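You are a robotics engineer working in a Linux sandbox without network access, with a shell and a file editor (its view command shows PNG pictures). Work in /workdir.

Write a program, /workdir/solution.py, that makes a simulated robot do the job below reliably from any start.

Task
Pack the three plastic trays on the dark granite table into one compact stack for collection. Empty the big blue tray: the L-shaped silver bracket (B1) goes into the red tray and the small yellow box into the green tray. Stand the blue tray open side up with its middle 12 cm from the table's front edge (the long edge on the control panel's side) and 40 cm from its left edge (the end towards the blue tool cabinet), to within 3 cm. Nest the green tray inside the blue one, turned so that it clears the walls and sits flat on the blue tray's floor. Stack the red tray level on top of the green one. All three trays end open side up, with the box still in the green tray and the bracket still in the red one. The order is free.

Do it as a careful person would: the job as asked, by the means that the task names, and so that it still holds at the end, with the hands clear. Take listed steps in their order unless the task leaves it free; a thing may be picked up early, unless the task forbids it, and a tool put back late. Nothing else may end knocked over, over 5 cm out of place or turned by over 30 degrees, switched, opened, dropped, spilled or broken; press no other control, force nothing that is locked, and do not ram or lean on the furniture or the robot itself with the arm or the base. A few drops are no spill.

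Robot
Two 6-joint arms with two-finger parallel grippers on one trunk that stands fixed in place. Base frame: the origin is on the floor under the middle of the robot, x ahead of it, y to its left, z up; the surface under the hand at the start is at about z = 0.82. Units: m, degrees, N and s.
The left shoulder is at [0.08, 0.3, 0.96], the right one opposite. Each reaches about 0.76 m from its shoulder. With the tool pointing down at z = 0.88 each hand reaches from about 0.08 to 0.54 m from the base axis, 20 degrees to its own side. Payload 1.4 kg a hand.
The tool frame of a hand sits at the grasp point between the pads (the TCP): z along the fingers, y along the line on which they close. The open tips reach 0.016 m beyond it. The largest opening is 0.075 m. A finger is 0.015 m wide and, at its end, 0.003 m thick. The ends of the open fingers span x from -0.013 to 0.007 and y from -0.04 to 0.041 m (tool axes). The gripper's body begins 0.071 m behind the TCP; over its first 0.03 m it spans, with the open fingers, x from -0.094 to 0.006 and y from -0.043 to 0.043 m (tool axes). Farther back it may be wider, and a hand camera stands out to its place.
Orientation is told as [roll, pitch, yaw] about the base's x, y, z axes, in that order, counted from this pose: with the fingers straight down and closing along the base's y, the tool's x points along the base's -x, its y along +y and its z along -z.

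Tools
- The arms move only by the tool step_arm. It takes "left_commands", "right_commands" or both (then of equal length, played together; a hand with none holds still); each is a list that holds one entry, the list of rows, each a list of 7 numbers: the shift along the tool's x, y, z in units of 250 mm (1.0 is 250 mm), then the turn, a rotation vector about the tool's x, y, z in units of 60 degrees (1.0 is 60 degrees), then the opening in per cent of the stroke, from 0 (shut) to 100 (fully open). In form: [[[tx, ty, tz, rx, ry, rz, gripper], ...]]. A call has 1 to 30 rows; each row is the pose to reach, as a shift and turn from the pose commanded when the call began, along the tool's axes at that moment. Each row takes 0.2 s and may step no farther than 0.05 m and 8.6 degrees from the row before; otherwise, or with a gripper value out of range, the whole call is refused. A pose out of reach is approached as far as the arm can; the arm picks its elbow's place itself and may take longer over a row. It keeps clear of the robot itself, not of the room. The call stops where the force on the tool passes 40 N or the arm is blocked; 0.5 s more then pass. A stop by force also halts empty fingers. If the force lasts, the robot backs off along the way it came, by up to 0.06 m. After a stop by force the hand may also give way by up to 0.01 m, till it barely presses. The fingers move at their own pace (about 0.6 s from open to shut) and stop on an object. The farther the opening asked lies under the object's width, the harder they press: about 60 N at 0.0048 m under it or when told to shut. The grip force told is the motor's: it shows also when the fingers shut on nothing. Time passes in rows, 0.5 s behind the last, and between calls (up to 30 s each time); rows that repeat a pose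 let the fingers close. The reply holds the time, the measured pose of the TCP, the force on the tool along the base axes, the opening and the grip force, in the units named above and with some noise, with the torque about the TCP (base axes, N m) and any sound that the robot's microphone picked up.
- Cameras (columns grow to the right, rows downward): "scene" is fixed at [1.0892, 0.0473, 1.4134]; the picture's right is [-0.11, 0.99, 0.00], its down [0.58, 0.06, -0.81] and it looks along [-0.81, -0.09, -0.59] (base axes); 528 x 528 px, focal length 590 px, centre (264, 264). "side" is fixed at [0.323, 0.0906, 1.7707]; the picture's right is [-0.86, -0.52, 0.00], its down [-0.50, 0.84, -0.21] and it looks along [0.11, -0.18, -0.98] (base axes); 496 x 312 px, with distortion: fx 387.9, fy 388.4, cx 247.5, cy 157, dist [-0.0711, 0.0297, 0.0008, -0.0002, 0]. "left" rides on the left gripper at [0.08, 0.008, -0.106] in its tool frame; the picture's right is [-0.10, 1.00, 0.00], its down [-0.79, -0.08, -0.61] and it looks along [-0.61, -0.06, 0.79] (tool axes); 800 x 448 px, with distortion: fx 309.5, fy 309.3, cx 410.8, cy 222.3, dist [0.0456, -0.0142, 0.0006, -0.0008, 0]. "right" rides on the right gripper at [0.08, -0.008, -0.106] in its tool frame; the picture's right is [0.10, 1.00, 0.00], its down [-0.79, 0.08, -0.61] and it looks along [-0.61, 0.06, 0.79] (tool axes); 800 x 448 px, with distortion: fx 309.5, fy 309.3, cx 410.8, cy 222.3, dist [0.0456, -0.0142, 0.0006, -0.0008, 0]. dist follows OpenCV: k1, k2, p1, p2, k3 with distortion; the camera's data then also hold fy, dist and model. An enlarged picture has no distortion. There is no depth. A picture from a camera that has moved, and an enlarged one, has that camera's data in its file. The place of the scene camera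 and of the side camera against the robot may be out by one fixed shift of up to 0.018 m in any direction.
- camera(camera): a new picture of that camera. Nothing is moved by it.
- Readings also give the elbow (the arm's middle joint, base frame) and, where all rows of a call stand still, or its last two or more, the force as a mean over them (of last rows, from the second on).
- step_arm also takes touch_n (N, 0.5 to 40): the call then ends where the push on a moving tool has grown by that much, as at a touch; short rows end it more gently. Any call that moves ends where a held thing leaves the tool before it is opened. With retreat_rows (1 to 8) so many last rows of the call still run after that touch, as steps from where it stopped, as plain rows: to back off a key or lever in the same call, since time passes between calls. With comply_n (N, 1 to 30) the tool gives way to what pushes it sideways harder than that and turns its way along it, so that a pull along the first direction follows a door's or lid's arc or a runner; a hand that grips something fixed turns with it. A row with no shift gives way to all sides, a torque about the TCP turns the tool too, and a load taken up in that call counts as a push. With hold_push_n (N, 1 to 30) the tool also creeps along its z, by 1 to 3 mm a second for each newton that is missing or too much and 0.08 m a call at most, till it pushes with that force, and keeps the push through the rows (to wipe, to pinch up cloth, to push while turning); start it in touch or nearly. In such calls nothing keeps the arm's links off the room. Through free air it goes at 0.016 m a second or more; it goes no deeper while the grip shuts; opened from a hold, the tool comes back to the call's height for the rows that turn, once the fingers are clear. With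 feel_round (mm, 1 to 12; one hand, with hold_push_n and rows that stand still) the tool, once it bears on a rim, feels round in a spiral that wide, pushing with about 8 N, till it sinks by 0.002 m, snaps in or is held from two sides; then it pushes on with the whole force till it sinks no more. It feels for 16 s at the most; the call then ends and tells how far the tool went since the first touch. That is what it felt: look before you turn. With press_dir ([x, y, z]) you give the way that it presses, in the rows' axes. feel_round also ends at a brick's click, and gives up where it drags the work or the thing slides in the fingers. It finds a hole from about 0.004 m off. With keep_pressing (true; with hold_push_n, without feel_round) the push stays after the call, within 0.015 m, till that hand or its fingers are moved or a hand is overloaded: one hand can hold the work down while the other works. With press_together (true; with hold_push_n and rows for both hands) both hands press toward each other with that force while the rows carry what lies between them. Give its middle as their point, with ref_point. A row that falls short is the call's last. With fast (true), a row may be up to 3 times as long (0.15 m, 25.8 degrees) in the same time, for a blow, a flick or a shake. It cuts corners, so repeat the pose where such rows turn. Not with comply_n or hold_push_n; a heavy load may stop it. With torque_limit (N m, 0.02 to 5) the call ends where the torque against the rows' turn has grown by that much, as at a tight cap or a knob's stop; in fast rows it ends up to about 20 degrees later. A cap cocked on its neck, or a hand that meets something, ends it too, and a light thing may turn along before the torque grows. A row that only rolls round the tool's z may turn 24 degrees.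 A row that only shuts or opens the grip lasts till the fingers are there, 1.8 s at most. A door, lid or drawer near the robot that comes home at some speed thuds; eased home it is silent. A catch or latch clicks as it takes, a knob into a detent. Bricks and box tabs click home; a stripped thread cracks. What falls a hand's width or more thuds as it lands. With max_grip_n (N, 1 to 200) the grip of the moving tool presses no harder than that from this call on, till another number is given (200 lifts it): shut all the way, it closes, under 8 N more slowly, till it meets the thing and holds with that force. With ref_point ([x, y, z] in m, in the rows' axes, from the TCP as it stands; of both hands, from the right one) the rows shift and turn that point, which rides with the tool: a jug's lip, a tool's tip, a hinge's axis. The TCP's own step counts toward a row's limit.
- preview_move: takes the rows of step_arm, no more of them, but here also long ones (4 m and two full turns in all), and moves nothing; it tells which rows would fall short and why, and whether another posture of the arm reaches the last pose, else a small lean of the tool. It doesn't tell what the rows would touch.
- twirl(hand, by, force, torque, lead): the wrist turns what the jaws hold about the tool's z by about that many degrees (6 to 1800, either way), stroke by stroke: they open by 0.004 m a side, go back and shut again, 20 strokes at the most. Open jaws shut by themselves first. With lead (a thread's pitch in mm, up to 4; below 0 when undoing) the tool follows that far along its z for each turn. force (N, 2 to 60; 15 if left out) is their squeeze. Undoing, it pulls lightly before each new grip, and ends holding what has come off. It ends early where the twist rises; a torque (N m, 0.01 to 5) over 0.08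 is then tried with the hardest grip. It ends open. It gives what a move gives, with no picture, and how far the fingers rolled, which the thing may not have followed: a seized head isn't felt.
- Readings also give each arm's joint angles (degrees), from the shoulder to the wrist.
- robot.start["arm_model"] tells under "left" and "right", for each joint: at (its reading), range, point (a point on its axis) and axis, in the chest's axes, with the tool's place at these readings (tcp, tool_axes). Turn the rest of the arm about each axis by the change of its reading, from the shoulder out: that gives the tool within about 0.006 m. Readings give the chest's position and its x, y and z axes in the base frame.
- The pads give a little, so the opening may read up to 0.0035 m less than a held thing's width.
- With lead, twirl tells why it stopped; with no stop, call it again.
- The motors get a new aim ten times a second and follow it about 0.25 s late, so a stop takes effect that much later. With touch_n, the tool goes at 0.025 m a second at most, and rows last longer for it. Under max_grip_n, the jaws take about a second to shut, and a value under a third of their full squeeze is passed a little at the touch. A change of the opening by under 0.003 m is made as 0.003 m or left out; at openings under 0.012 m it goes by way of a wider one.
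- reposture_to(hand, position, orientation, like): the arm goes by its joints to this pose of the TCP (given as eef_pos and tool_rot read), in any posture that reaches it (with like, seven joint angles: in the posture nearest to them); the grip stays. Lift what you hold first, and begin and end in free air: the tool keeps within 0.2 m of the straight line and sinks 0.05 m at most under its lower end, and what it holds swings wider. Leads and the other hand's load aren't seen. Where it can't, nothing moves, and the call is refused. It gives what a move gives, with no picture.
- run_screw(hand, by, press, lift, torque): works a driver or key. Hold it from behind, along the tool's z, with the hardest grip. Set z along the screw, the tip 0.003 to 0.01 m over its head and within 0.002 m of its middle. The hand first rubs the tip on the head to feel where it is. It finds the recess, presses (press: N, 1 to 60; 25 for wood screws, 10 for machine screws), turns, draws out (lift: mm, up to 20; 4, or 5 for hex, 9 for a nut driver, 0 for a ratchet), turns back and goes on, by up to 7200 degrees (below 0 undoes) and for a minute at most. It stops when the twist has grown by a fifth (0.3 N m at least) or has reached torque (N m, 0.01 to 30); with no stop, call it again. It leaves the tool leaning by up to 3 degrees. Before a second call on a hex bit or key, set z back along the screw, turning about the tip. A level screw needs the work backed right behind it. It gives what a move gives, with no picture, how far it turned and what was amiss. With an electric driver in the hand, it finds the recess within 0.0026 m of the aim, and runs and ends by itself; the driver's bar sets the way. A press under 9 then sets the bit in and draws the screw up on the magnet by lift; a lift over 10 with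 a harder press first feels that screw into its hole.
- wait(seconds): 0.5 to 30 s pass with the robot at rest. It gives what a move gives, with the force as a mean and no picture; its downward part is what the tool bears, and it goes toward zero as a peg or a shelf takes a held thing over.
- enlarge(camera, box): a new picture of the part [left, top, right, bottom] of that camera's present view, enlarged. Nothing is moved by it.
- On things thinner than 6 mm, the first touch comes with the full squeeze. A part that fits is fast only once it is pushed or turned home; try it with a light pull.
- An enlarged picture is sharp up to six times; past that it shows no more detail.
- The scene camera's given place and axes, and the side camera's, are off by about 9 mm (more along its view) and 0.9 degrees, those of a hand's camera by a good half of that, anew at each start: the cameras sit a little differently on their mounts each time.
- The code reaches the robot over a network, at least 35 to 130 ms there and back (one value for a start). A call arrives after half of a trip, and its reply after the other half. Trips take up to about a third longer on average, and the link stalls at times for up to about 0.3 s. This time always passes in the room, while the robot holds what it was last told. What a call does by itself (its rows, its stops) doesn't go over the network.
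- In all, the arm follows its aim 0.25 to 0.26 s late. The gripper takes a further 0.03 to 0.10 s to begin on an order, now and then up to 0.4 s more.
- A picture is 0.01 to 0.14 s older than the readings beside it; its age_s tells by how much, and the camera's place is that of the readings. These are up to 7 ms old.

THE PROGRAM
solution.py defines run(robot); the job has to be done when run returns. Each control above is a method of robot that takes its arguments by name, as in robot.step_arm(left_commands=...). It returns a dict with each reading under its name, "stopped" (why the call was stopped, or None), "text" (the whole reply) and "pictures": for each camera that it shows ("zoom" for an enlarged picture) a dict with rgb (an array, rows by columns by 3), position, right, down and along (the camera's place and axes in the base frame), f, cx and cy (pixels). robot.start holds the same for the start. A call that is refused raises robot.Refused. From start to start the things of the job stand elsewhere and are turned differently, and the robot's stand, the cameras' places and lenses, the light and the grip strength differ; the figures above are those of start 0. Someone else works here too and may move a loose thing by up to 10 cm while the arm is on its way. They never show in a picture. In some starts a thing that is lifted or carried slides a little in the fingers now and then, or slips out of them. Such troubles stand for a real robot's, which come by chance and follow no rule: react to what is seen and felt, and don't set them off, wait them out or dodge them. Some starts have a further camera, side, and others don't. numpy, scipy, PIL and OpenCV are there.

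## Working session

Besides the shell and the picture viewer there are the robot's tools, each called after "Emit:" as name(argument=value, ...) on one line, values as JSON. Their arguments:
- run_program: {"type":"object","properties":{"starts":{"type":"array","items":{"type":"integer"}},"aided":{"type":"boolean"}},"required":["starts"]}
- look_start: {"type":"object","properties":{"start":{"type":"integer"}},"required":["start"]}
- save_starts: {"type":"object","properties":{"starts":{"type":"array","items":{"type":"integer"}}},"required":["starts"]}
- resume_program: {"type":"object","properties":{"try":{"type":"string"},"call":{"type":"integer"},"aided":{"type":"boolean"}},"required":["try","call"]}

Start 0 reads:
time: 0.0
left_eef_pos: [0.3971, 0.3002, 0.8856]
left_tool_rot: [-0.6, 0.0, 0.0]
left_ft_force: [-0.8, 0.4, 0.6]
left_wrist_torque: [0.0, -0.02, 0.01]
left_finger_gap: 0.0749
left_gripper_force: 0.0
left_joint angles: [-0.3, 26.7, 0.0, 93.2, 60.1, 89.4, -0.3]
left_elbow: [0.199, 0.3009, 1.1961]
right_eef_pos: [0.3975, -0.2999, 0.8846]
right_tool_rot: [-0.4, 0.0, 0.6]
right_ft_force: [-0.2, -1.0, -0.6]
right_wrist_torque: [-0.04, -0.01, -0.01]
right_finger_gap: 0.0749
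right_gripper_force: 0.0
right_joint angles: [0.3, 26.8, 0.0, 93.3, 59.9, 90.4, -0.3]
right_elbow: [0.199, -0.299, 1.196]
chest position: [-0.0001, 0.0, 0.9598]
chest axes: [[1.0, 0.0, 0.0], [0.0, 1.0, 0.0], [0.0, 0.0, 1.0]]
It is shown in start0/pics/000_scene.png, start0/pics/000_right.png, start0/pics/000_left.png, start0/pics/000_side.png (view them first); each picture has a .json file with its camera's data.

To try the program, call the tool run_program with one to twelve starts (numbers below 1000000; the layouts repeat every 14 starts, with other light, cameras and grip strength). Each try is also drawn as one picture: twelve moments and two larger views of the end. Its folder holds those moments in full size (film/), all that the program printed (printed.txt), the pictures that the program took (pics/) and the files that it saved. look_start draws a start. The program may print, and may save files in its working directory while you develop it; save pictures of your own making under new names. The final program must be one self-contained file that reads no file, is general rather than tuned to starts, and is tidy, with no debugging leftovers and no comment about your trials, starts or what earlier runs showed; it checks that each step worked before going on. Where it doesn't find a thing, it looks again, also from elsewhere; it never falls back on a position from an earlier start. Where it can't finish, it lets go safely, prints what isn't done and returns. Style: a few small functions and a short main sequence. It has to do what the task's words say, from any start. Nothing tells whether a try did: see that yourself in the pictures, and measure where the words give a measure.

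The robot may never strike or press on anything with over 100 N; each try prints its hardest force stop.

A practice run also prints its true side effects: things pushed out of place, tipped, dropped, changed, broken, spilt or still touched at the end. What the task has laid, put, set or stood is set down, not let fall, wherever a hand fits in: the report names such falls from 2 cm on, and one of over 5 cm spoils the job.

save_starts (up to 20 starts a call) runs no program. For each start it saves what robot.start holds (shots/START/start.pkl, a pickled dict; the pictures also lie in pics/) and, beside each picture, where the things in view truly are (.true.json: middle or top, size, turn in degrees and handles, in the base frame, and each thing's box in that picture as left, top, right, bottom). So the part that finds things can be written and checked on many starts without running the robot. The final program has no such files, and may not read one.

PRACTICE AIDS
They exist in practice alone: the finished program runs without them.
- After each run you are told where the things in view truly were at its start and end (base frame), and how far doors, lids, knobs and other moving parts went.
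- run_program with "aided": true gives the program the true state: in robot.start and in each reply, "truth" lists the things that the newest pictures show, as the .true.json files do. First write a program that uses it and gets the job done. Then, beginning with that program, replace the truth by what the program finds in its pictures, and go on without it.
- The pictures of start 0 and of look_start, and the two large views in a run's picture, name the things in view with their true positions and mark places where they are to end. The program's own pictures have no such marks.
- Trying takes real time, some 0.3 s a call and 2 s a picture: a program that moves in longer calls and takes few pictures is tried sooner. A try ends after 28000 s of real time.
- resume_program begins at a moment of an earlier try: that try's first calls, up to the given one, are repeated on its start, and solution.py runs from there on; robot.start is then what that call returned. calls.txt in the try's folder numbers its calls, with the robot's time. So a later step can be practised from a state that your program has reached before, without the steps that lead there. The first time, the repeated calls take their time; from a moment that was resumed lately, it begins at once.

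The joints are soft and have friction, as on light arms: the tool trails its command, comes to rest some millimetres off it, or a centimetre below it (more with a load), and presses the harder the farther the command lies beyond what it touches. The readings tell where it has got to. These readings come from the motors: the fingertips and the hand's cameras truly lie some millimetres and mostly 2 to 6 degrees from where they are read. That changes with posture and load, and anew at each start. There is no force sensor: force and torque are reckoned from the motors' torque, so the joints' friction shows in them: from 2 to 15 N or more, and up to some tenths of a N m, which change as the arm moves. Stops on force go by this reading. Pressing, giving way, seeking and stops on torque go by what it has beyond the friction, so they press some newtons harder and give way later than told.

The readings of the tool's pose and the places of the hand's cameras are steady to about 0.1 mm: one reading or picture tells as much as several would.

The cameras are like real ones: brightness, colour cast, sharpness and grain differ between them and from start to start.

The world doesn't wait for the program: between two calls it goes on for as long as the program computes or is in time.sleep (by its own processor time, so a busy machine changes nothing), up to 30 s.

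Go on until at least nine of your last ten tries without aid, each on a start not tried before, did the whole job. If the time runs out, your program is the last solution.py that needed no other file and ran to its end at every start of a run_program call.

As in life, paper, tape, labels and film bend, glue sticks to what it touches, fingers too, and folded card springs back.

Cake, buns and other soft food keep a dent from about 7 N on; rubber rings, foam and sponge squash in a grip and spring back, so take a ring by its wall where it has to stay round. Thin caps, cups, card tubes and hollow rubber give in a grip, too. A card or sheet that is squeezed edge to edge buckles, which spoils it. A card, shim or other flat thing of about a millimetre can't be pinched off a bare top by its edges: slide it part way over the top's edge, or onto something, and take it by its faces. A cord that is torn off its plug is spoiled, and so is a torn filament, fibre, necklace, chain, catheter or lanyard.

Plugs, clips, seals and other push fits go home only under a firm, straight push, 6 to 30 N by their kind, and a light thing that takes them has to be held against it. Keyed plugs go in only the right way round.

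```bash
cd /workdir; ls -laR . | head -60; for f in start0/pics/*.json; do echo $f; cat $f; echo; done; nproc; python3 -c "import sys,cv2,scipy,numpy;print(sys.version,cv2.__version__,scipy.__version__,numpy.__version__)"
```

```text
.:
total 16
drwxr-xr-x  4 agent agent 4096 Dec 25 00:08 .
drwxr-xr-x 22 root  root  4096 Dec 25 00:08 ..
drwxr-xr-x  2 agent agent 4096 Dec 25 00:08 pics
drwxr-xr-x  3 agent agent 4096 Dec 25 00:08 start0

./pics:
total 8
drwxr-xr-x 2 agent agent 4096 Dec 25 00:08 .
drwxr-xr-x 4 agent agent 4096 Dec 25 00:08 ..

./start0:
total 12
drwxr-xr-x 3 agent agent 4096 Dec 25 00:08 .
drwxr-xr-x 4 agent agent 4096 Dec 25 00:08 ..
drwxr-xr-x 2 agent agent 4096 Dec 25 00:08 pics

./start0/pics:
total 1648
drwxr-xr-x 2 agent agent   4096 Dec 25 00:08 .
drwxr-xr-x 3 agent agent   4096 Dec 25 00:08 ..
-rw-r--r-- 1 agent agent    278 Jan  1  1970 000_left.json
-rw-r--r-- 1 agent agent 499712 Jan  1  1970 000_left.png
-rw-r--r-- 1 agent agent    274 Jan  1  1970 000_right.json
-rw-r--r-- 1 agent agent 452084 Jan  1  1970 000_right.png
-rw-r--r-- 1 agent agent    198 Jan  1  1970 000_scene.json
-rw-r--r-- 1 agent agent 459393 Jan  1  1970 000_scene.png
-rw-r--r-- 1 agent agent    276 Jan  1  1970 000_side.json
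-rw-r--r-- 1 agent agent 244171 Jan  1  1970 000_side.png
start0/pics/000_left.json
{"position": [0.3179, 0.3083, 0.9908], "right": [0.0957, 0.9954, -0.0118], "down": [0.7862, -0.0683, 0.6142], "along": [0.6105, -0.068, -0.7891], "f": 309.5, "cx": 410.8, "cy": 222.3, "fy": 309.3, "dist": [0.0456, -0.0142, 0.0006, -0.0008, 0], "model": "radial", "age_s": 0.036}
start0/pics/000_right.json
{"position": [0.3184, -0.3082, 0.9906], "right": [-0.1087, 0.994, -0.0068], "down": [0.785, 0.09, 0.6128], "along": [0.6098, 0.0613, -0.7902], "f": 309.5, "cx": 410.8, "cy": 222.3, "fy": 309.3, "dist": [0.0456, -0.0142, 0.0006, -0.0008, 0], "model": "radial", "age_s": 0.03}
start0/pics/000_scene.json
{"position": [1.0892, 0.0473, 1.4134], "right": [-0.1052, 0.9945, 0.0], "down": [0.5836, 0.0617, -0.8097], "along": [-0.8052, -0.0852, -0.5868], "f": 589.5, "cx": 264.0, "cy": 264.0, "age_s": 0.038}
start0/pics/000_side.json
{"position": [0.323, 0.0906, 1.7707], "right": [-0.8566, -0.516, 0.0], "down": [-0.5048, 0.8381, -0.2067], "along": [0.1067, -0.1771, -0.9784], "f": 387.9, "cx": 247.5, "cy": 157.0, "fy": 388.4, "dist": [-0.0711, 0.0297, 0.0008, -0.0002, 0], "model": "radial", "age_s": 0.045}
2
3.13.15 (main, Aug  5 2026, 12:25:43) [GCC 15.3.0] 4.12.0 1.16.1 2.3.5
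```

View /workdir/start0/pics/000_scene.png

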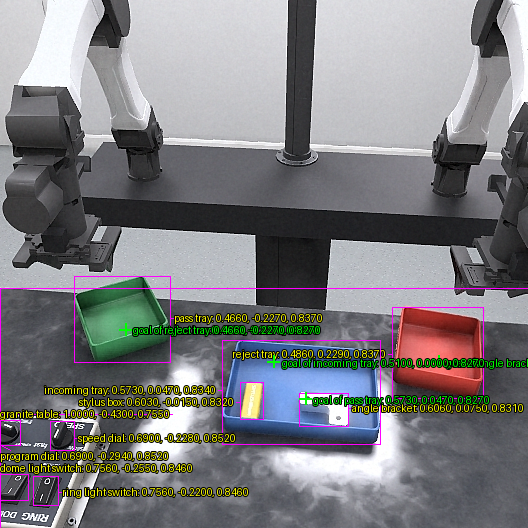

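View /workdir/start0/pics/000_right.png

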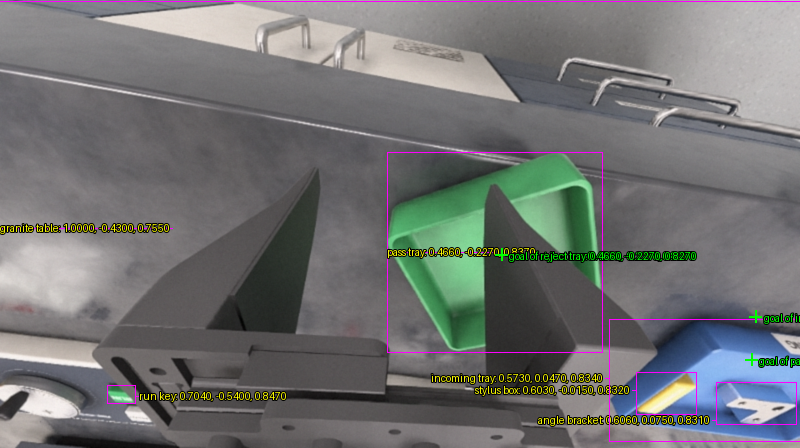

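View /workdir/start0/pics/000_left.png

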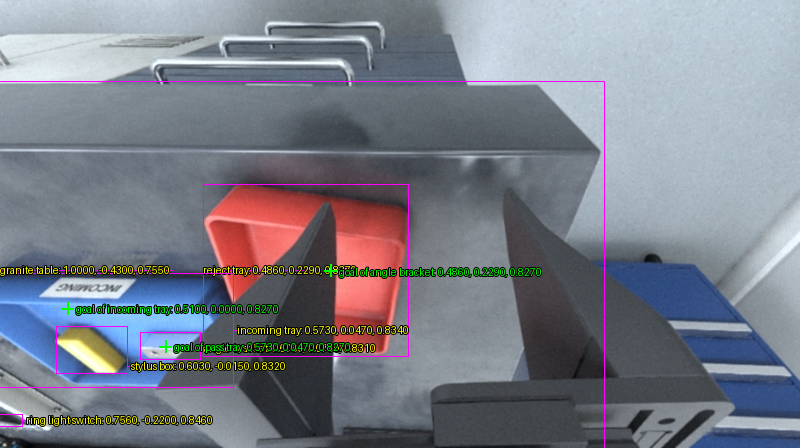

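View /workdir/start0/pics/000_side.png

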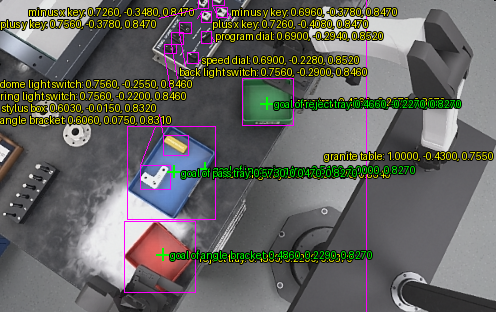

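Emit:
save_starts(starts=[0,1,2,3,4,5,6,7,8,9,10,11,12,13,14,15,16,17,18,19])

```text
shots/0: start.pkl, pics/000_scene.true.json, pics/000_right.true.json, pics/000_left.true.json, pics/000_side.true.json
shots/1: start.pkl, pics/000_scene.true.json, pics/000_right.true.json, pics/000_left.true.json, pics/000_side.true.json
shots/2: start.pkl, pics/000_scene.true.json, pics/000_right.true.json, pics/000_left.true.json, pics/000_side.true.json
shots/3: start.pkl, pics/000_scene.true.json, pics/000_right.true.json, pics/000_left.true.json, pics/000_side.true.json
shots/4: start.pkl, pics/000_scene.true.json, pics/000_right.true.json, pics/000_left.true.json, pics/000_side.true.json
shots/5: start.pkl, pics/000_scene.true.json, pics/000_right.true.json, pics/000_left.true.json, pics/000_side.true.json
shots/6: start.pkl, pics/000_scene.true.json, pics/000_right.true.json, pics/000_left.true.json, pics/000_side.true.json
shots/7: start.pkl, pics/000_scene.true.json, pics/000_right.true.json, pics/000_left.true.json, pics/000_side.true.json
shots/8: start.pkl, pics/000_scene.true.json, pics/000_right.true.json, pics/000_left.true.json, pics/000_side.true.json
shots/9: start.pkl, pics/000_scene.true.json, pics/000_right.true.json, pics/000_left.true.json, pics/000_side.true.json
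shots/10: start.pkl, pics/000_scene.true.json, pics/000_right.true.json, pics/000_left.true.json, pics/000_side.true.json
shots/11: start.pkl, pics/000_scene.true.json, pics/000_right.true.json, pics/000_left.true.json, pics/000_side.true.json
shots/12: start.pkl, pics/000_scene.true.json, pics/000_right.true.json, pics/000_left.true.json, pics/000_side.true.json
shots/13: start.pkl, pics/000_scene.true.json, pics/000_right.true.json, pics/000_left.true.json, pics/000_side.true.json
shots/14: start.pkl, pics/000_scene.true.json, pics/000_right.true.json, pics/000_left.true.json, pics/000_side.true.json
shots/15: start.pkl, pics/000_scene.true.json, pics/000_right.true.json, pics/000_left.true.json, pics/000_side.true.json
shots/16: start.pkl, pics/000_scene.true.json, pics/000_right.true.json, pics/000_left.true.json, pics/000_side.true.json
shots/17: start.pkl, pics/000_scene.true.json, pics/000_right.true.json, pics/000_left.true.json, pics/000_side.true.json
shots/18: start.pkl, pics/000_scene.true.json, pics/000_right.true.json, pics/000_left.true.json, pics/000_side.true.json
shots/19: start.pkl, pics/000_scene.true.json, pics/000_right.true.json, pics/000_left.true.json, pics/000_side.true.json
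```

```bash
cd /workdir; ls shots/0 shots/0/pics; cat shots/0/pics/000_scene.true.json; echo; cat shots/0/pics/000_side.true.json; echo; python3 -c "
import pickle,pprint
s=pickle.load(open('shots/0/start.pkl','rb'))
for k,v in s.items():
    if k=='pictures':
        for c,p in v.items(): print(c,{a:(b if a!='rgb' else b.shape) for a,b in p.items()})
    else: print(k); pprint.pprint(v,width=200)
"
```

```text
shots/0:
pics
start.pkl

shots/0/pics:
000_left.json
000_left.png
000_left.true.json
000_right.json
000_right.png
000_right.true.json
000_scene.json
000_scene.png
000_scene.true.json
000_side.json
000_side.png
000_side.true.json
{"time_s": 0.0, "things": [{"name": "angle bracket", "centre": [0.606, 0.075, 0.831], "size": [0.06, 0.046, 0.015], "yaw": -90.0, "tilt": 0, "foot_top_z": [0.824, 0.839], "box": [299, 393, 348, 426]}, {"name": "reject tray", "centre": [0.486, 0.229, 0.837], "size": [0.125, 0.11, 0.035], "yaw": -9.0, "tilt": 0, "foot_top_z": [0.82, 0.855], "box": [392, 307, 483, 398]}, {"name": "stylus box", "centre": [0.603, -0.015, 0.832], "size": [0.06, 0.022, 0.016], "yaw": 0.0, "tilt": 0, "foot_top_z": [0.824, 0.84], "box": [240, 382, 263, 419]}, {"name": "pass tray", "centre": [0.466, -0.227, 0.837], "size": [0.125, 0.11, 0.035], "yaw": -148.0, "tilt": 0, "foot_top_z": [0.82, 0.855], "box": [74, 276, 170, 362]}, {"name": "incoming tray", "centre": [0.573, 0.047, 0.834], "size": [0.19, 0.135, 0.028], "yaw": -90.0, "tilt": 0, "foot_top_z": [0.82, 0.848], "box": [222, 340, 380, 444]}, {"name": "granite table", "centre": [1.0, -0.43, 0.755], "size": [1.66, 1.209, 0.13], "yaw": -90.0, "tilt": 0, "foot_top_z": [0.69, 0.82], "box": [0, 288, 528, 528]}, {"name": "program dial", "centre": [0.69, -0.294, 0.852], "handles": [[0.69, -0.294, 0.856]], "moves": "turns",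 "axis": [0.0, 0.0, -1.0], "pivot": [0.69, -0.294, 0.843], "now": 0.0, "shut_open": [0.0, 150.0], "box": [0, 420, 20, 445]}, {"name": "speed dial", "centre": [0.69, -0.228, 0.852], "handles": [[0.69, -0.228, 0.856]], "moves": "turns", "axis": [0.0, 0.0, -1.0], "pivot": [0.69, -0.228, 0.843], "now": 75.0, "shut_open": [0.0, 150.0], "box": [50, 421, 74, 450]}, {"name": "minus y key", "centre": [0.696, -0.378, 0.847], "handles": [[0.696, -0.378, 0.851]], "moves": "slides", "axis": [0.0, 0.0, -1.0], "now": -0.0, "shut_open": [0.0, 0.003]}, {"name": "minus x key", "centre": [0.726, -0.348, 0.847], "handles": [[0.726, -0.348, 0.851]], "moves": "slides", "axis": [0.0, 0.0, -1.0], "now": -0.0, "shut_open": [0.0, 0.003]}, {"name": "plus x key", "centre": [0.726, -0.408, 0.847], "handles": [[0.726, -0.408, 0.851]], "moves": "slides", "axis": [0.0, 0.0, -1.0], "now": -0.0, "shut_open": [0.0, 0.003]}, {"name": "back light switch", "centre": [0.756, -0.29, 0.846], "handles": [[0.755, -0.29, 0.85]], "moves": "turns", "axis": [0.0, 1.0, 0.0], "pivot": [0.756, -0.29, 0.844], "now": -11.0, "shut_open": [-11.0, 11.0]}, {"name": "dome light switch", "centre": [0.756, -0.255, 0.846], "handles": [[0.755, -0.255, 0.85]], "moves": "turns", "axis": [0.0, 1.0, 0.0], "pivot": [0.756, -0.255, 0.844], "now": -11.0, "shut_open": [-11.0, 11.0], "box": [0, 474, 28, 500]}, {"name": "plus y key", "centre": [0.756, -0.378, 0.847], "handles": [[0.756, -0.378, 0.851]], "moves": "slides", "axis": [0.0, 0.0, -1.0], "now": -0.0, "shut_open": [0.0, 0.003]}, {"name": "ring light switch", "centre": [0.756, -0.22, 0.846], "handles": [[0.757, -0.22, 0.85]], "moves": "turns", "axis": [0.0, 1.0, 0.0], "pivot": [0.756, -0.22, 0.844], "now": 11.0, "shut_open": [-11.0, 11.0], "box": [33, 476, 58, 505]}, {"name": "run key",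 "centre": [0.704, -0.54, 0.847], "handles": [[0.704, -0.54, 0.851]], "moves": "slides", "axis": [0.0, 0.0, -1.0], "now": -0.0, "shut_open": [0.0, 0.003]}]}
{"time_s": 0.0, "things": [{"name": "angle bracket", "centre": [0.606, 0.075, 0.831], "size": [0.06, 0.046, 0.015], "yaw": -90.0, "tilt": 0, "foot_top_z": [0.824, 0.839], "box": [140, 165, 170, 189]}, {"name": "reject tray", "centre": [0.486, 0.229, 0.837], "size": [0.125, 0.11, 0.035], "yaw": -9.0, "tilt": 0, "foot_top_z": [0.82, 0.855], "box": [124, 221, 195, 292]}, {"name": "stylus box", "centre": [0.603, -0.015, 0.832], "size": [0.06, 0.022, 0.016], "yaw": 0.0, "tilt": 0, "foot_top_z": [0.824, 0.84], "box": [163, 135, 188, 155]}, {"name": "pass tray", "centre": [0.466, -0.227, 0.837], "size": [0.125, 0.11, 0.035], "yaw": -148.0, "tilt": 0, "foot_top_z": [0.82, 0.855], "box": [242, 78, 293, 125]}, {"name": "incoming tray", "centre": [0.573, 0.047, 0.834], "size": [0.19, 0.135, 0.028], "yaw": -90.0, "tilt": 0, "foot_top_z": [0.82, 0.848], "box": [127, 126, 215, 219]}, {"name": "granite table", "centre": [1.0, -0.43, 0.755], "size": [1.66, 1.209, 0.13], "yaw": -90.0, "tilt": 0, "foot_top_z": [0.69, 0.82], "box": [-3, -3, 366, 317]}, {"name": "program dial", "centre": [0.69, -0.294, 0.852], "handles": [[0.69, -0.294, 0.856]], "moves": "turns", "axis": [0.0, 0.0, -1.0], "pivot": [0.69, -0.294, 0.843], "now": 0.0, "shut_open": [0.0, 150.0], "box": [201, 31, 211, 43]}, {"name": "speed dial", "centre": [0.69, -0.228, 0.852], "handles": [[0.69, -0.228, 0.856]], "moves": "turns", "axis": [0.0, 0.0, -1.0], "pivot": [0.69, -0.228, 0.843], "now": 75.0, "shut_open": [0.0, 150.0], "box": [187, 52, 198, 63]}, {"name": "minus y key", "centre": [0.696, -0.378, 0.847], "handles": [[0.696, -0.378, 0.851]], "moves": "slides", "axis":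 [0.0, 0.0, -1.0], "now": -0.0, "shut_open": [0.0, 0.003], "box": [216, 7, 227, 17]}, {"name": "minus x key", "centre": [0.726, -0.348, 0.847], "handles": [[0.726, -0.348, 0.851]], "moves": "slides", "axis": [0.0, 0.0, -1.0], "now": -0.0, "shut_open": [0.0, 0.003], "box": [201, 11, 211, 22]}, {"name": "plus x key", "centre": [0.726, -0.408, 0.847], "handles": [[0.726, -0.408, 0.851]], "moves": "slides", "axis": [0.0, 0.0, -1.0], "now": -0.0, "shut_open": [0.0, 0.003], "box": [212, -3, 224, 5]}, {"name": "back light switch", "centre": [0.756, -0.29, 0.846], "handles": [[0.755, -0.29, 0.85]], "moves": "turns", "axis": [0.0, 1.0, 0.0], "pivot": [0.756, -0.29, 0.844], "now": -11.0, "shut_open": [-11.0, 11.0], "box": [179, 22, 191, 33]}, {"name": "dome light switch", "centre": [0.756, -0.255, 0.846], "handles": [[0.755, -0.255, 0.85]], "moves": "turns", "axis": [0.0, 1.0, 0.0], "pivot": [0.756, -0.255, 0.844], "now": -11.0, "shut_open": [-11.0, 11.0], "box": [171, 32, 183, 44]}, {"name": "plus y key", "centre": [0.756, -0.378, 0.847], "handles": [[0.756, -0.378, 0.851]], "moves": "slides", "axis": [0.0, 0.0, -1.0], "now": -0.0, "shut_open": [0.0, 0.003], "box": [198, -3, 208, 8]}, {"name": "ring light switch", "centre": [0.756, -0.22, 0.846], "handles": [[0.757, -0.22, 0.85]], "moves": "turns", "axis": [0.0, 1.0, 0.0], "pivot": [0.756, -0.22, 0.844], "now": 11.0, "shut_open": [-11.0, 11.0], "box": [164, 44, 176, 53]}, {"name": "run key", "centre": [0.704, -0.54, 0.847], "handles": [[0.704, -0.54, 0.851]], "moves": "slides", "axis": [0.0, 0.0, -1.0], "now": -0.0, "shut_open": [0.0, 0.003]}]}
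stopped
None
text
('time: 0.0\n'
 'left_eef_pos: [0.3971, 0.3002, 0.8856]\n'
 'left_tool_rot: [-0.6, 0.0, 0.0]\n'
 'left_ft_force: [-0.8, 0.4, 0.6]\n'
 'left_wrist_torque: [0.0, -0.02, 0.01]\n'
 'left_finger_gap: 0.0749\n'
 'left_gripper_force: 0.0\n'
 'left_joint angles: [-0.3, 26.7, 0.0, 93.2, 60.1, 89.4, -0.3]\n'
 'left_elbow: [0.199, 0.3009, 1.1961]\n'
 'right_eef_pos: [0.3975, -0.2999, 0.8846]\n'
 'right_tool_rot: [-0.4, 0.0, 0.6]\n'
 'right_ft_force: [-0.2, -1.0, -0.6]\n'
 'right_wrist_torque: [-0.04, -0.01, -0.01]\n'
 'right_finger_gap: 0.0749\n'
 'right_gripper_force: 0.0\n'
 'right_joint angles: [0.3, 26.8, 0.0, 93.3, 59.9, 90.4, -0.3]\n'
 'right_elbow: [0.199, -0.299, 1.196]\n'
 'chest position: [-0.0001, 0.0, 0.9598]\n'
 'chest axes: [[1.0, 0.0, 0.0], [0.0, 1.0, 0.0], [0.0, 0.0, 1.0]]')
time
0.0
left_eef_pos
[0.3971, 0.3002, 0.8856]
left_tool_rot
[-0.6, 0.0, 0.0]
left_ft_force
[-0.8, 0.4, 0.6]
left_wrist_torque
[0.0, -0.02, 0.01]
left_finger_gap
0.0749
left_gripper_force
0.0
left_joint angles
[-0.3, 26.7, 0.0, 93.2, 60.1, 89.4, -0.3]
left_elbow
[0.199, 0.3009, 1.1961]
right_eef_pos
[0.3975, -0.2999, 0.8846]
right_tool_rot
[-0.4, 0.0, 0.6]
right_ft_force
[-0.2, -1.0, -0.6]
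right_wrist_torque
[-0.04, -0.01, -0.01]
right_finger_gap
0.0749
right_gripper_force
0.0
right_joint angles
[0.3, 26.8, 0.0, 93.3, 59.9, 90.4, -0.3]
right_elbow
[0.199, -0.299, 1.196]
chest position
[-0.0001, 0.0, 0.9598]
chest axes
[[1.0, 0.0, 0.0], [0.0, 1.0, 0.0], [0.0, 0.0, 1.0]]
scene {'position': array([1.0892, 0.0473, 1.4134]), 'right': array([-0.1052,  0.9945,  0.    ]), 'down': array([ 0.5836,  0.0617, -0.8097]), 'along': array([-0.8052, -0.0852, -0.5868]), 'f': 589.5, 'cx': 264.0, 'cy': 264.0, 'age_s': 0.038, 'rgb': (528, 528, 3)}
right {'position': array([ 0.3184, -0.3082,  0.9906]), 'right': array([-0.1087,  0.994 , -0.0068]), 'down': array([0.785 , 0.09  , 0.6128]), 'along': array([ 0.6098,  0.0613, -0.7902]), 'f': 309.5, 'cx': 410.8, 'cy': 222.3, 'fy': 309.3, 'dist': array([ 0.0456, -0.0142,  0.0006, -0.0008,  0.    ]), 'model': 'radial', 'age_s': 0.03, 'rgb': (448, 800, 3)}
left {'position': array([0.3179, 0.3083, 0.9908]), 'right': array([ 0.0957,  0.9954, -0.0118]), 'down': array([ 0.7862, -0.0683,  0.6142]), 'along': array([ 0.6105, -0.068 , -0.7891]), 'f': 309.5, 'cx': 410.8, 'cy': 222.3, 'fy': 309.3, 'dist': array([ 0.0456, -0.0142,  0.0006, -0.0008,  0.    ]), 'model': 'radial', 'age_s': 0.036, 'rgb': (448, 800, 3)}
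side {'position': array([0.323 , 0.0906, 1.7707]), 'right': array([-0.8566, -0.516 ,  0.    ]), 'down': array([-0.5048,  0.8381, -0.2067]), 'along': array([ 0.1067, -0.1771, -0.9784]), 'f': 387.9, 'cx': 247.5, 'cy': 157.0, 'fy': 388.4, 'dist': array([-0.0711,  0.0297,  0.0008, -0.0002,  0.    ]), 'model': 'radial', 'age_s': 0.045, 'rgb': (312, 496, 3)}
arm_model
{'left': {'at': [-0.29, 26.68, 0.0, 93.16, 60.13, 89.35, -0.29],
          'axis': [[0.0, 0.0, -1.0], [-0.0051, 1.0, 0.0], [0.0, 0.0, 0.0], [-0.0051, 1.0, 0.0], [-0.0051, 1.0, 0.0], [1.0, 0.0051, 0.0005], [-0.0006, 0.0113, 0.9999]],
          'point': [[0.06, 0.3, -0.0409], [0.08, 0.3001, 0.0], [0.08, 0.3001, 0.0], [0.1985, 0.3007, 0.2359], [0.4409, 0.3019, 0.166], [0.4805, 0.3021, 0.092], [0.441, 0.3015, 0.0567]],
          'range': [[-148.0, 173.0], [-88.0, 118.0], [0.0, 0.0], [2.0, 175.0], [-88.0, 88.0], [2.0, 178.0], [-118.0, 118.0]],
          'slides': [False, False, False, False, False, False, False],
          'tcp': [0.397, 0.3001, -0.0743],
          'tool_axes': [[-1.0, 0.0, -0.0006], [0.0, 0.9999, -0.0113], [0.0006, -0.0113, -0.9999]]},
 'right': {'at': [0.26, 26.81, 0.0, 93.27, 59.87, 90.35, -0.3],
           'axis': [[0.0, 0.0, 1.0], [-0.0045, 1.0, 0.0], [0.0, 0.0, 0.0], [-0.0045, 1.0, 0.0], [-0.0045, 1.0, 0.0], [-1.0, -0.0045, -0.0008], [0.0008, -0.0062, -1.0]],
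           'point': [[0.06, -0.3, -0.0409], [0.08, -0.2999, 0.0], [0.08, -0.2999, 0.0], [0.1991, -0.2994, 0.2356], [0.4411, -0.2983, 0.1647], [0.4807, -0.2981, 0.0908], [0.4412, -0.2985, 0.0554]],
           'range': [[-148.0, 173.0], [-88.0, 118.0], [0.0, 0.0], [2.0, 175.0], [-88.0, 88.0], [2.0, 178.0], [-118.0, 118.0]],
           'slides': [False, False, False, False, False, False, False],
           'tcp': [0.3973, -0.2997, -0.0756],
           'tool_axes': [[-1.0, -0.0096, -0.0008], [-0.0096, 0.9999, -0.0062], [0.0008, -0.0062, -1.0]]}}
```

```bash
cd /workdir; cat > truth.py <<'E'
import json,pickle,glob,numpy as np
def truth(s):
    d={}
    for f in sorted(glob.glob(f'/workdir/shots/{s}/pics/*.true.json')):
        for t in json.load(open(f))['things']: d[t['name']]=t
    return d
def start(s): return pickle.load(open(f'/workdir/shots/{s}/start.pkl','rb'))
E
python3 -c "
from truth import *
for s in range(20):
    d=truth(s); st=start(s)
    print('==',s,list(st['pictures']),st['left_eef_pos'],st['right_eef_pos'],st['chest position'], st['pictures']['scene']['position'],st['pictures']['scene']['f'],st['pictures']['scene']['rgb'].shape,st['pictures']['left']['rgb'].shape)
    for n,t in d.items():
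        if 'size' in t: print('  ',n,t['centre'],t['size'],t['yaw'],t['tilt'],t['foot_top_z'])
"
python3 -c "
from truth import *
import cv2
ims=[cv2.resize(start(s)['pictures']['scene']['rgb'],(400,400),interpolation=cv2.INTER_AREA) for s in range(20)]
cv2.imwrite('m_scene.png',np.vstack([np.hstack(ims[i*5:i*5+5]) for i in range(4)])[:,:,::-1])
"
```

```text
== 0 ['scene', 'right', 'left', 'side'] [0.3971, 0.3002, 0.8856] [0.3975, -0.2999, 0.8846] [-0.0001, 0.0, 0.9598] [1.0892 0.0473 1.4134] 589.5 (528, 528, 3) (448, 800, 3)
   angle bracket [0.606, 0.075, 0.831] [0.06, 0.046, 0.015] -90.0 0 [0.824, 0.839]
   reject tray [0.486, 0.229, 0.837] [0.125, 0.11, 0.035] -9.0 0 [0.82, 0.855]
   stylus box [0.603, -0.015, 0.832] [0.06, 0.022, 0.016] 0.0 0 [0.824, 0.84]
   pass tray [0.466, -0.227, 0.837] [0.125, 0.11, 0.035] -148.0 0 [0.82, 0.855]
   incoming tray [0.573, 0.047, 0.834] [0.19, 0.135, 0.028] -90.0 0 [0.82, 0.848]
   granite table [1.0, -0.43, 0.755] [1.66, 1.209, 0.13] -90.0 0 [0.69, 0.82]
== 1 ['scene', 'right', 'left', 'side'] [0.3986, 0.2989, 0.8867] [0.3976, -0.3024, 0.8847] [-0.0, -0.0, 0.96] [ 1.0474 -0.1367  1.4924] 566.0 (528, 528, 3) (448, 800, 3)
   angle bracket [0.579, -0.063, 0.831] [0.06, 0.046, 0.015] -90.0 0 [0.824, 0.839]
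   reject tray [0.52, 0.172, 0.837] [0.125, 0.11, 0.035] -131.0 0 [0.82, 0.855]
   stylus box [0.576, -0.153, 0.832] [0.06, 0.022, 0.016] 0.0 0 [0.824, 0.84]
   pass tray [0.449, -0.338, 0.837] [0.125, 0.11, 0.035] 16.0 0 [0.82, 0.855]
   incoming tray [0.546, -0.091, 0.834] [0.19, 0.135, 0.028] -90.0 0 [0.82, 0.848]
   granite table [0.95, -0.48, 0.755] [1.66, 1.209, 0.13] -90.0 0 [0.69, 0.82]
== 2 ['scene', 'right', 'left', 'side'] [0.397, 0.3004, 0.8855] [0.398, -0.3032, 0.8842] [-0.0001, -0.0002, 0.9602] [0.961  0.1173 1.5863] 575.3 (528, 528, 3) (448, 800, 3)
   angle bracket [0.622, 0.064, 0.831] [0.06, 0.046, 0.015] -90.0 0 [0.824, 0.839]
   reject tray [0.524, 0.265, 0.837] [0.125, 0.11, 0.035] -160.0 0 [0.82, 0.855]
   stylus box [0.619, -0.026, 0.832] [0.06, 0.022, 0.016] 0.0 0 [0.824, 0.84]
   pass tray [0.531, -0.204, 0.837] [0.125, 0.11, 0.035] 117.0 0 [0.82, 0.855]
   incoming tray [0.589, 0.036, 0.834] [0.19, 0.135, 0.028] -90.0 0 [0.82, 0.848]
   granite table [1.0, -0.43, 0.755] [1.66, 1.209, 0.13] -90.0 0 [0.69, 0.82]
== 3 ['scene', 'right', 'left', 'side'] [0.3978, 0.303, 0.8855] [0.3959, -0.3028, 0.8845] [0.0, -0.0, 0.96] [0.7281 0.6089 1.4646] 613.0 (528, 528, 3) (448, 800, 3)
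   angle bracket [0.624, 0.011, 0.831] [0.06, 0.046, 0.015] -90.0 0 [0.824, 0.839]
   reject tray [0.493, 0.28, 0.837] [0.125, 0.11, 0.035] 39.0 0 [0.82, 0.855]
   stylus box [0.621, -0.079, 0.832] [0.06, 0.022, 0.016] 0.0 0 [0.824, 0.84]
   pass tray [0.487, -0.226, 0.837] [0.125, 0.11, 0.035] -33.0 0 [0.82, 0.855]
   incoming tray [0.591, -0.017, 0.834] [0.19, 0.135, 0.028] -90.0 0 [0.82, 0.848]
   granite table [0.95, -0.43, 0.755] [1.66, 1.209, 0.13] -90.0 0 [0.69, 0.82]
== 4 ['scene', 'right', 'left', 'side'] [0.3972, 0.2981, 0.8844] [0.3956, -0.2997, 0.8843] [-0.0002, -0.0002, 0.96] [ 0.8075 -0.6895  1.3973] 646.4 (528, 528, 3) (448, 800, 3)
   angle bracket [0.63, -0.027, 0.831] [0.06, 0.046, 0.015] -90.0 0 [0.824, 0.839]
   reject tray [0.551, 0.176, 0.837] [0.125, 0.11, 0.035] 65.0 0 [0.82, 0.855]
   stylus box [0.627, -0.117, 0.832] [0.06, 0.022, 0.016] 0.0 0 [0.824, 0.84]
   pass tray [0.509, -0.337, 0.837] [0.125, 0.11, 0.035] 38.0 0 [0.82, 0.855]
   incoming tray [0.597, -0.055, 0.834] [0.19, 0.135, 0.028] -90.0 0 [0.82, 0.848]
   granite table [1.0, -0.48, 0.755] [1.66, 1.209, 0.13] -90.0 0 [0.69, 0.82]
== 5 ['scene', 'right', 'left', 'side'] [0.3978, 0.3005, 0.8851] [0.3936, -0.3007, 0.8842] [-0.0001, -0.0001, 0.9601] [0.9159 0.3673 1.4901] 690.1 (528, 528, 3) (448, 800, 3)
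   angle bracket [0.578, 0.076, 0.831] [0.06, 0.046, 0.015] -90.0 0 [0.824, 0.839]
   reject tray [0.463, 0.262, 0.837] [0.125, 0.11, 0.035] -129.0 0 [0.82, 0.855]
   stylus box [0.575, -0.014, 0.832] [0.06, 0.022, 0.016] 0.0 0 [0.824, 0.84]
   pass tray [0.437, -0.248, 0.837] [0.125, 0.11, 0.035] -44.0 0 [0.82, 0.855]
   incoming tray [0.545, 0.048, 0.834] [0.19, 0.135, 0.028] -90.0 0 [0.82, 0.848]
   granite table [0.95, -0.38, 0.755] [1.66, 1.209, 0.13] -90.0 0 [0.69, 0.82]
== 6 ['scene', 'right', 'left', 'side'] [0.3982, 0.3, 0.8857] [0.3974, -0.3028, 0.8847] [0.0001, -0.0, 0.96] [ 0.9102 -0.2183  1.6587] 658.1 (528, 528, 3) (448, 800, 3)
   angle bracket [0.632, -0.025, 0.831] [0.06, 0.046, 0.015] -90.0 0 [0.824, 0.839]
   reject tray [0.499, 0.166, 0.837] [0.125, 0.11, 0.035] 124.0 0 [0.82, 0.855]
   stylus box [0.629, -0.115, 0.832] [0.06, 0.022, 0.016] 0.0 0 [0.824, 0.84]
   pass tray [0.518, -0.331, 0.837] [0.125, 0.11, 0.035] 20.0 0 [0.82, 0.855]
   incoming tray [0.599, -0.053, 0.834] [0.19, 0.135, 0.028] -90.0 0 [0.82, 0.848]
   granite table [0.95, -0.48, 0.755] [1.66, 1.209, 0.13] -90.0 0 [0.69, 0.82]
== 7 ['scene', 'right', 'left', 'side'] [0.3986, 0.3031, 0.8852] [0.3993, -0.303, 0.885] [-0.0, 0.0001, 0.96] [ 1.0627 -0.024   1.5035] 592.2 (528, 528, 3) (448, 800, 3)
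   angle bracket [0.569, -0.041, 0.831] [0.06, 0.046, 0.015] -90.0 0 [0.824, 0.839]
   reject tray [0.47, 0.185, 0.837] [0.125, 0.11, 0.035] 0.0 0 [0.82, 0.855]
   stylus box [0.566, -0.131, 0.832] [0.06, 0.022, 0.016] 0.0 0 [0.824, 0.84]
   pass tray [0.481, -0.322, 0.837] [0.125, 0.11, 0.035] -11.0 0 [0.82, 0.855]
   incoming tray [0.536, -0.069, 0.834] [0.19, 0.135, 0.028] -90.0 0 [0.82, 0.848]
   granite table [0.95, -0.48, 0.755] [1.66, 1.209, 0.13] -90.0 0 [0.69, 0.82]
== 8 ['scene', 'right', 'left', 'side'] [0.3983, 0.2996, 0.885] [0.3969, -0.2995, 0.8844] [-0.0, -0.0001, 0.96] [1.0531 0.012  1.5658] 593.0 (528, 528, 3) (448, 800, 3)
   angle bracket [0.621, 0.002, 0.831] [0.06, 0.046, 0.015] -90.0 0 [0.824, 0.839]
   reject tray [0.474, 0.158, 0.837] [0.125, 0.11, 0.035] -17.0 0 [0.82, 0.855]
   stylus box [0.618, -0.088, 0.832] [0.06, 0.022, 0.016] 0.0 0 [0.824, 0.84]
   pass tray [0.535, -0.336, 0.837] [0.125, 0.11, 0.035] 13.0 0 [0.82, 0.855]
   incoming tray [0.588, -0.026, 0.834] [0.19, 0.135, 0.028] -90.0 0 [0.82, 0.848]
   granite table [1.0, -0.48, 0.755] [1.66, 1.209, 0.13] -90.0 0 [0.69, 0.82]
== 9 ['scene', 'right', 'left', 'side'] [0.3969, 0.3033, 0.8858] [0.3985, -0.3007, 0.8849] [0.0, 0.0001, 0.96] [ 0.7317 -0.4032  1.5555] 565.7 (528, 528, 3) (448, 800, 3)
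   angle bracket [0.604, 0.083, 0.831] [0.06, 0.046, 0.015] -90.0 0 [0.824, 0.839]
   reject tray [0.518, 0.272, 0.837] [0.125, 0.11, 0.035] -157.0 0 [0.82, 0.855]
   stylus box [0.601, -0.007, 0.832] [0.06, 0.022, 0.016] 0.0 0 [0.824, 0.84]
   pass tray [0.46, -0.193, 0.837] [0.125, 0.11, 0.035] 14.0 0 [0.82, 0.855]
   incoming tray [0.571, 0.055, 0.834] [0.19, 0.135, 0.028] -90.0 0 [0.82, 0.848]
   granite table [0.95, -0.43, 0.755] [1.66, 1.209, 0.13] -90.0 0 [0.69, 0.82]
== 10 ['scene', 'right', 'left', 'side'] [0.3971, 0.299, 0.8853] [0.398, -0.3014, 0.8845] [0.0, -0.0001, 0.96] [0.9797 0.2939 1.4589] 574.6 (528, 528, 3) (448, 800, 3)
   angle bracket [0.589, 0.063, 0.831] [0.06, 0.046, 0.015] -90.0 0 [0.824, 0.839]
   reject tray [0.51, 0.28, 0.837] [0.125, 0.11, 0.035] 69.0 0 [0.82, 0.855]
   stylus box [0.586, -0.027, 0.832] [0.06, 0.022, 0.016] 0.0 0 [0.824, 0.84]
   pass tray [0.466, -0.184, 0.837] [0.125, 0.11, 0.035] 128.0 0 [0.82, 0.855]
   incoming tray [0.556, 0.035, 0.834] [0.19, 0.135, 0.028] -90.0 0 [0.82, 0.848]
   granite table [0.9, -0.38, 0.755] [1.66, 1.209, 0.13] -90.0 0 [0.69, 0.82]
== 11 ['scene', 'right', 'left', 'side'] [0.3977, 0.3017, 0.8852] [0.3978, -0.2999, 0.8841] [-0.0, 0.0, 0.9599] [ 1.0587 -0.082   1.4423] 591.4 (528, 528, 3) (448, 800, 3)
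   angle bracket [0.61, -0.004, 0.831] [0.06, 0.046, 0.015] -90.0 0 [0.824, 0.839]
   reject tray [0.556, 0.221, 0.837] [0.125, 0.11, 0.035] 133.0 0 [0.82, 0.855]
   stylus box [0.607, -0.094, 0.832] [0.06, 0.022, 0.016] 0.0 0 [0.824, 0.84]
   pass tray [0.478, -0.22, 0.837] [0.125, 0.11, 0.035] -147.0 0 [0.82, 0.855]
   incoming tray [0.577, -0.032, 0.834] [0.19, 0.135, 0.028] -90.0 0 [0.82, 0.848]
   granite table [0.95, -0.43, 0.755] [1.66, 1.209, 0.13] -90.0 0 [0.69, 0.82]
== 12 ['scene', 'right', 'left', 'side'] [0.3972, 0.2976, 0.8863] [0.3978, -0.3024, 0.8846] [-0.0, -0.0001, 0.9601] [ 0.9209 -0.2738  1.6173] 685.4 (528, 528, 3) (448, 800, 3)
   angle bracket [0.601, -0.067, 0.831] [0.06, 0.046, 0.015] -90.0 0 [0.824, 0.839]
   reject tray [0.545, 0.174, 0.837] [0.125, 0.11, 0.035] -18.0 0 [0.82, 0.855]
   stylus box [0.598, -0.157, 0.832] [0.06, 0.022, 0.016] 0.0 0 [0.824, 0.84]
   pass tray [0.511, -0.319, 0.837] [0.125, 0.11, 0.035] 0.0 0 [0.82, 0.855]
   incoming tray [0.568, -0.095, 0.834] [0.19, 0.135, 0.028] -90.0 0 [0.82, 0.848]
   granite table [1.0, -0.48, 0.755] [1.66, 1.209, 0.13] -90.0 0 [0.69, 0.82]
== 13 ['scene', 'right', 'left', 'side'] [0.3977, 0.3012, 0.8853] [0.3973, -0.2995, 0.8844] [0.0001, 0.0002, 0.9599] [ 0.9786 -0.176   1.5464] 639.5 (528, 528, 3) (448, 800, 3)
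   angle bracket [0.619, 0.044, 0.831] [0.06, 0.046, 0.015] -90.0 0 [0.824, 0.839]
   reject tray [0.528, 0.302, 0.837] [0.125, 0.11, 0.035] -29.0 0 [0.82, 0.855]
   stylus box [0.616, -0.046, 0.832] [0.06, 0.022, 0.016] 0.0 0 [0.824, 0.84]
   pass tray [0.529, -0.184, 0.837] [0.125, 0.11, 0.035] 87.0 0 [0.82, 0.855]
   incoming tray [0.586, 0.016, 0.834] [0.19, 0.135, 0.028] -90.0 0 [0.82, 0.848]
   granite table [0.95, -0.43, 0.755] [1.66, 1.209, 0.13] -90.0 0 [0.69, 0.82]
== 14 ['scene', 'right', 'left', 'side'] [0.3963, 0.3003, 0.8855] [0.3973, -0.2995, 0.8844] [0.0001, 0.0, 0.96] [0.9615 0.0945 1.564 ] 659.7 (528, 528, 3) (448, 800, 3)
   angle bracket [0.606, 0.075, 0.831] [0.06, 0.046, 0.015] -90.0 0 [0.824, 0.839]
   reject tray [0.486, 0.229, 0.837] [0.125, 0.11, 0.035] -9.0 0 [0.82, 0.855]
   stylus box [0.603, -0.015, 0.832] [0.06, 0.022, 0.016] 0.0 0 [0.824, 0.84]
   pass tray [0.466, -0.227, 0.837] [0.125, 0.11, 0.035] -148.0 0 [0.82, 0.855]
   incoming tray [0.573, 0.047, 0.834] [0.19, 0.135, 0.028] -90.0 0 [0.82, 0.848]
   granite table [1.0, -0.43, 0.755] [1.66, 1.209, 0.13] -90.0 0 [0.69, 0.82]
== 15 ['scene', 'right', 'left', 'side'] [0.3986, 0.2999, 0.8867] [0.3978, -0.3026, 0.8848] [-0.0001, -0.0, 0.9601] [ 1.0205 -0.2132  1.5076] 588.2 (528, 528, 3) (448, 800, 3)
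   angle bracket [0.579, -0.063, 0.831] [0.06, 0.046, 0.015] -90.0 0 [0.824, 0.839]
   reject tray [0.52, 0.172, 0.837] [0.125, 0.11, 0.035] -131.0 0 [0.82, 0.855]
   stylus box [0.576, -0.153, 0.832] [0.06, 0.022, 0.016] 0.0 0 [0.824, 0.84]
   pass tray [0.449, -0.338, 0.837] [0.125, 0.11, 0.035] 16.0 0 [0.82, 0.855]
   incoming tray [0.546, -0.091, 0.834] [0.19, 0.135, 0.028] -90.0 0 [0.82, 0.848]
   granite table [0.95, -0.48, 0.755] [1.66, 1.209, 0.13] -90.0 0 [0.69, 0.82]
== 16 ['scene', 'right', 'left', 'side'] [0.3964, 0.2999, 0.8853] [0.3982, -0.299, 0.8844] [-0.0001, 0.0001, 0.9601] [0.9216 0.3504 1.5344] 614.9 (528, 528, 3) (448, 800, 3)
   angle bracket [0.622, 0.064, 0.831] [0.06, 0.046, 0.015] -90.0 0 [0.824, 0.839]
   reject tray [0.524, 0.265, 0.837] [0.125, 0.11, 0.035] -160.0 0 [0.82, 0.855]
   stylus box [0.619, -0.026, 0.832] [0.06, 0.022, 0.016] 0.0 0 [0.824, 0.84]
   pass tray [0.531, -0.204, 0.837] [0.125, 0.11, 0.035] 117.0 0 [0.82, 0.855]
   incoming tray [0.589, 0.036, 0.834] [0.19, 0.135, 0.028] -90.0 0 [0.82, 0.848]
   granite table [1.0, -0.43, 0.755] [1.66, 1.209, 0.13] -90.0 0 [0.69, 0.82]
== 17 ['scene', 'right', 'left', 'side'] [0.3977, 0.3029, 0.8856] [0.3959, -0.3027, 0.8846] [-0.0001, 0.0001, 0.96] [ 1.1393 -0.0866  1.3773] 567.9 (528, 528, 3) (448, 800, 3)
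   angle bracket [0.624, 0.011, 0.831] [0.06, 0.046, 0.015] -90.0 0 [0.824, 0.839]
   reject tray [0.493, 0.28, 0.837] [0.125, 0.11, 0.035] 39.0 0 [0.82, 0.855]
   stylus box [0.621, -0.079, 0.832] [0.06, 0.022, 0.016] 0.0 0 [0.824, 0.84]
   pass tray [0.487, -0.226, 0.837] [0.125, 0.11, 0.035] -33.0 0 [0.82, 0.855]
   incoming tray [0.591, -0.017, 0.834] [0.19, 0.135, 0.028] -90.0 0 [0.82, 0.848]
   granite table [0.95, -0.43, 0.755] [1.66, 1.209, 0.13] -90.0 0 [0.69, 0.82]
== 18 ['scene', 'right', 'left', 'side'] [0.3968, 0.302, 0.8844] [0.3956, -0.2998, 0.8843] [-0.0, 0.0001, 0.96] [0.9414 0.2407 1.5941] 629.4 (528, 528, 3) (448, 800, 3)
   angle bracket [0.63, -0.027, 0.831] [0.06, 0.046, 0.015] -90.0 0 [0.824, 0.839]
   reject tray [0.551, 0.176, 0.837] [0.125, 0.11, 0.035] 65.0 0 [0.82, 0.855]
   stylus box [0.627, -0.117, 0.832] [0.06, 0.022, 0.016] 0.0 0 [0.824, 0.84]
   pass tray [0.509, -0.337, 0.837] [0.125, 0.11, 0.035] 38.0 0 [0.82, 0.855]
   incoming tray [0.597, -0.055, 0.834] [0.19, 0.135, 0.028] -90.0 0 [0.82, 0.848]
   granite table [1.0, -0.48, 0.755] [1.66, 1.209, 0.13] -90.0 0 [0.69, 0.82]
== 19 ['scene', 'right', 'left', 'side'] [0.3977, 0.3008, 0.8855] [0.395, -0.3027, 0.8846] [-0.0, -0.0, 0.9603] [1.4153 0.2891 2.1321] 725.3 (528, 528, 3) (448, 800, 3)
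   angle bracket [0.578, 0.076, 0.831] [0.06, 0.046, 0.015] -90.0 0 [0.824, 0.839]
   reject tray [0.463, 0.262, 0.837] [0.125, 0.11, 0.035] -129.0 0 [0.82, 0.855]
   stylus box [0.575, -0.014, 0.832] [0.06, 0.022, 0.016] 0.0 0 [0.824, 0.84]
   pass tray [0.437, -0.248, 0.837] [0.125, 0.11, 0.035] -44.0 0 [0.82, 0.855]
   incoming tray [0.545, 0.048, 0.834] [0.19, 0.135, 0.028] -90.0 0 [0.82, 0.848]
   granite table [0.95, -0.38, 0.755] [1.66, 1.209, 0.13] -90.0 0 [0.69, 0.82]
```

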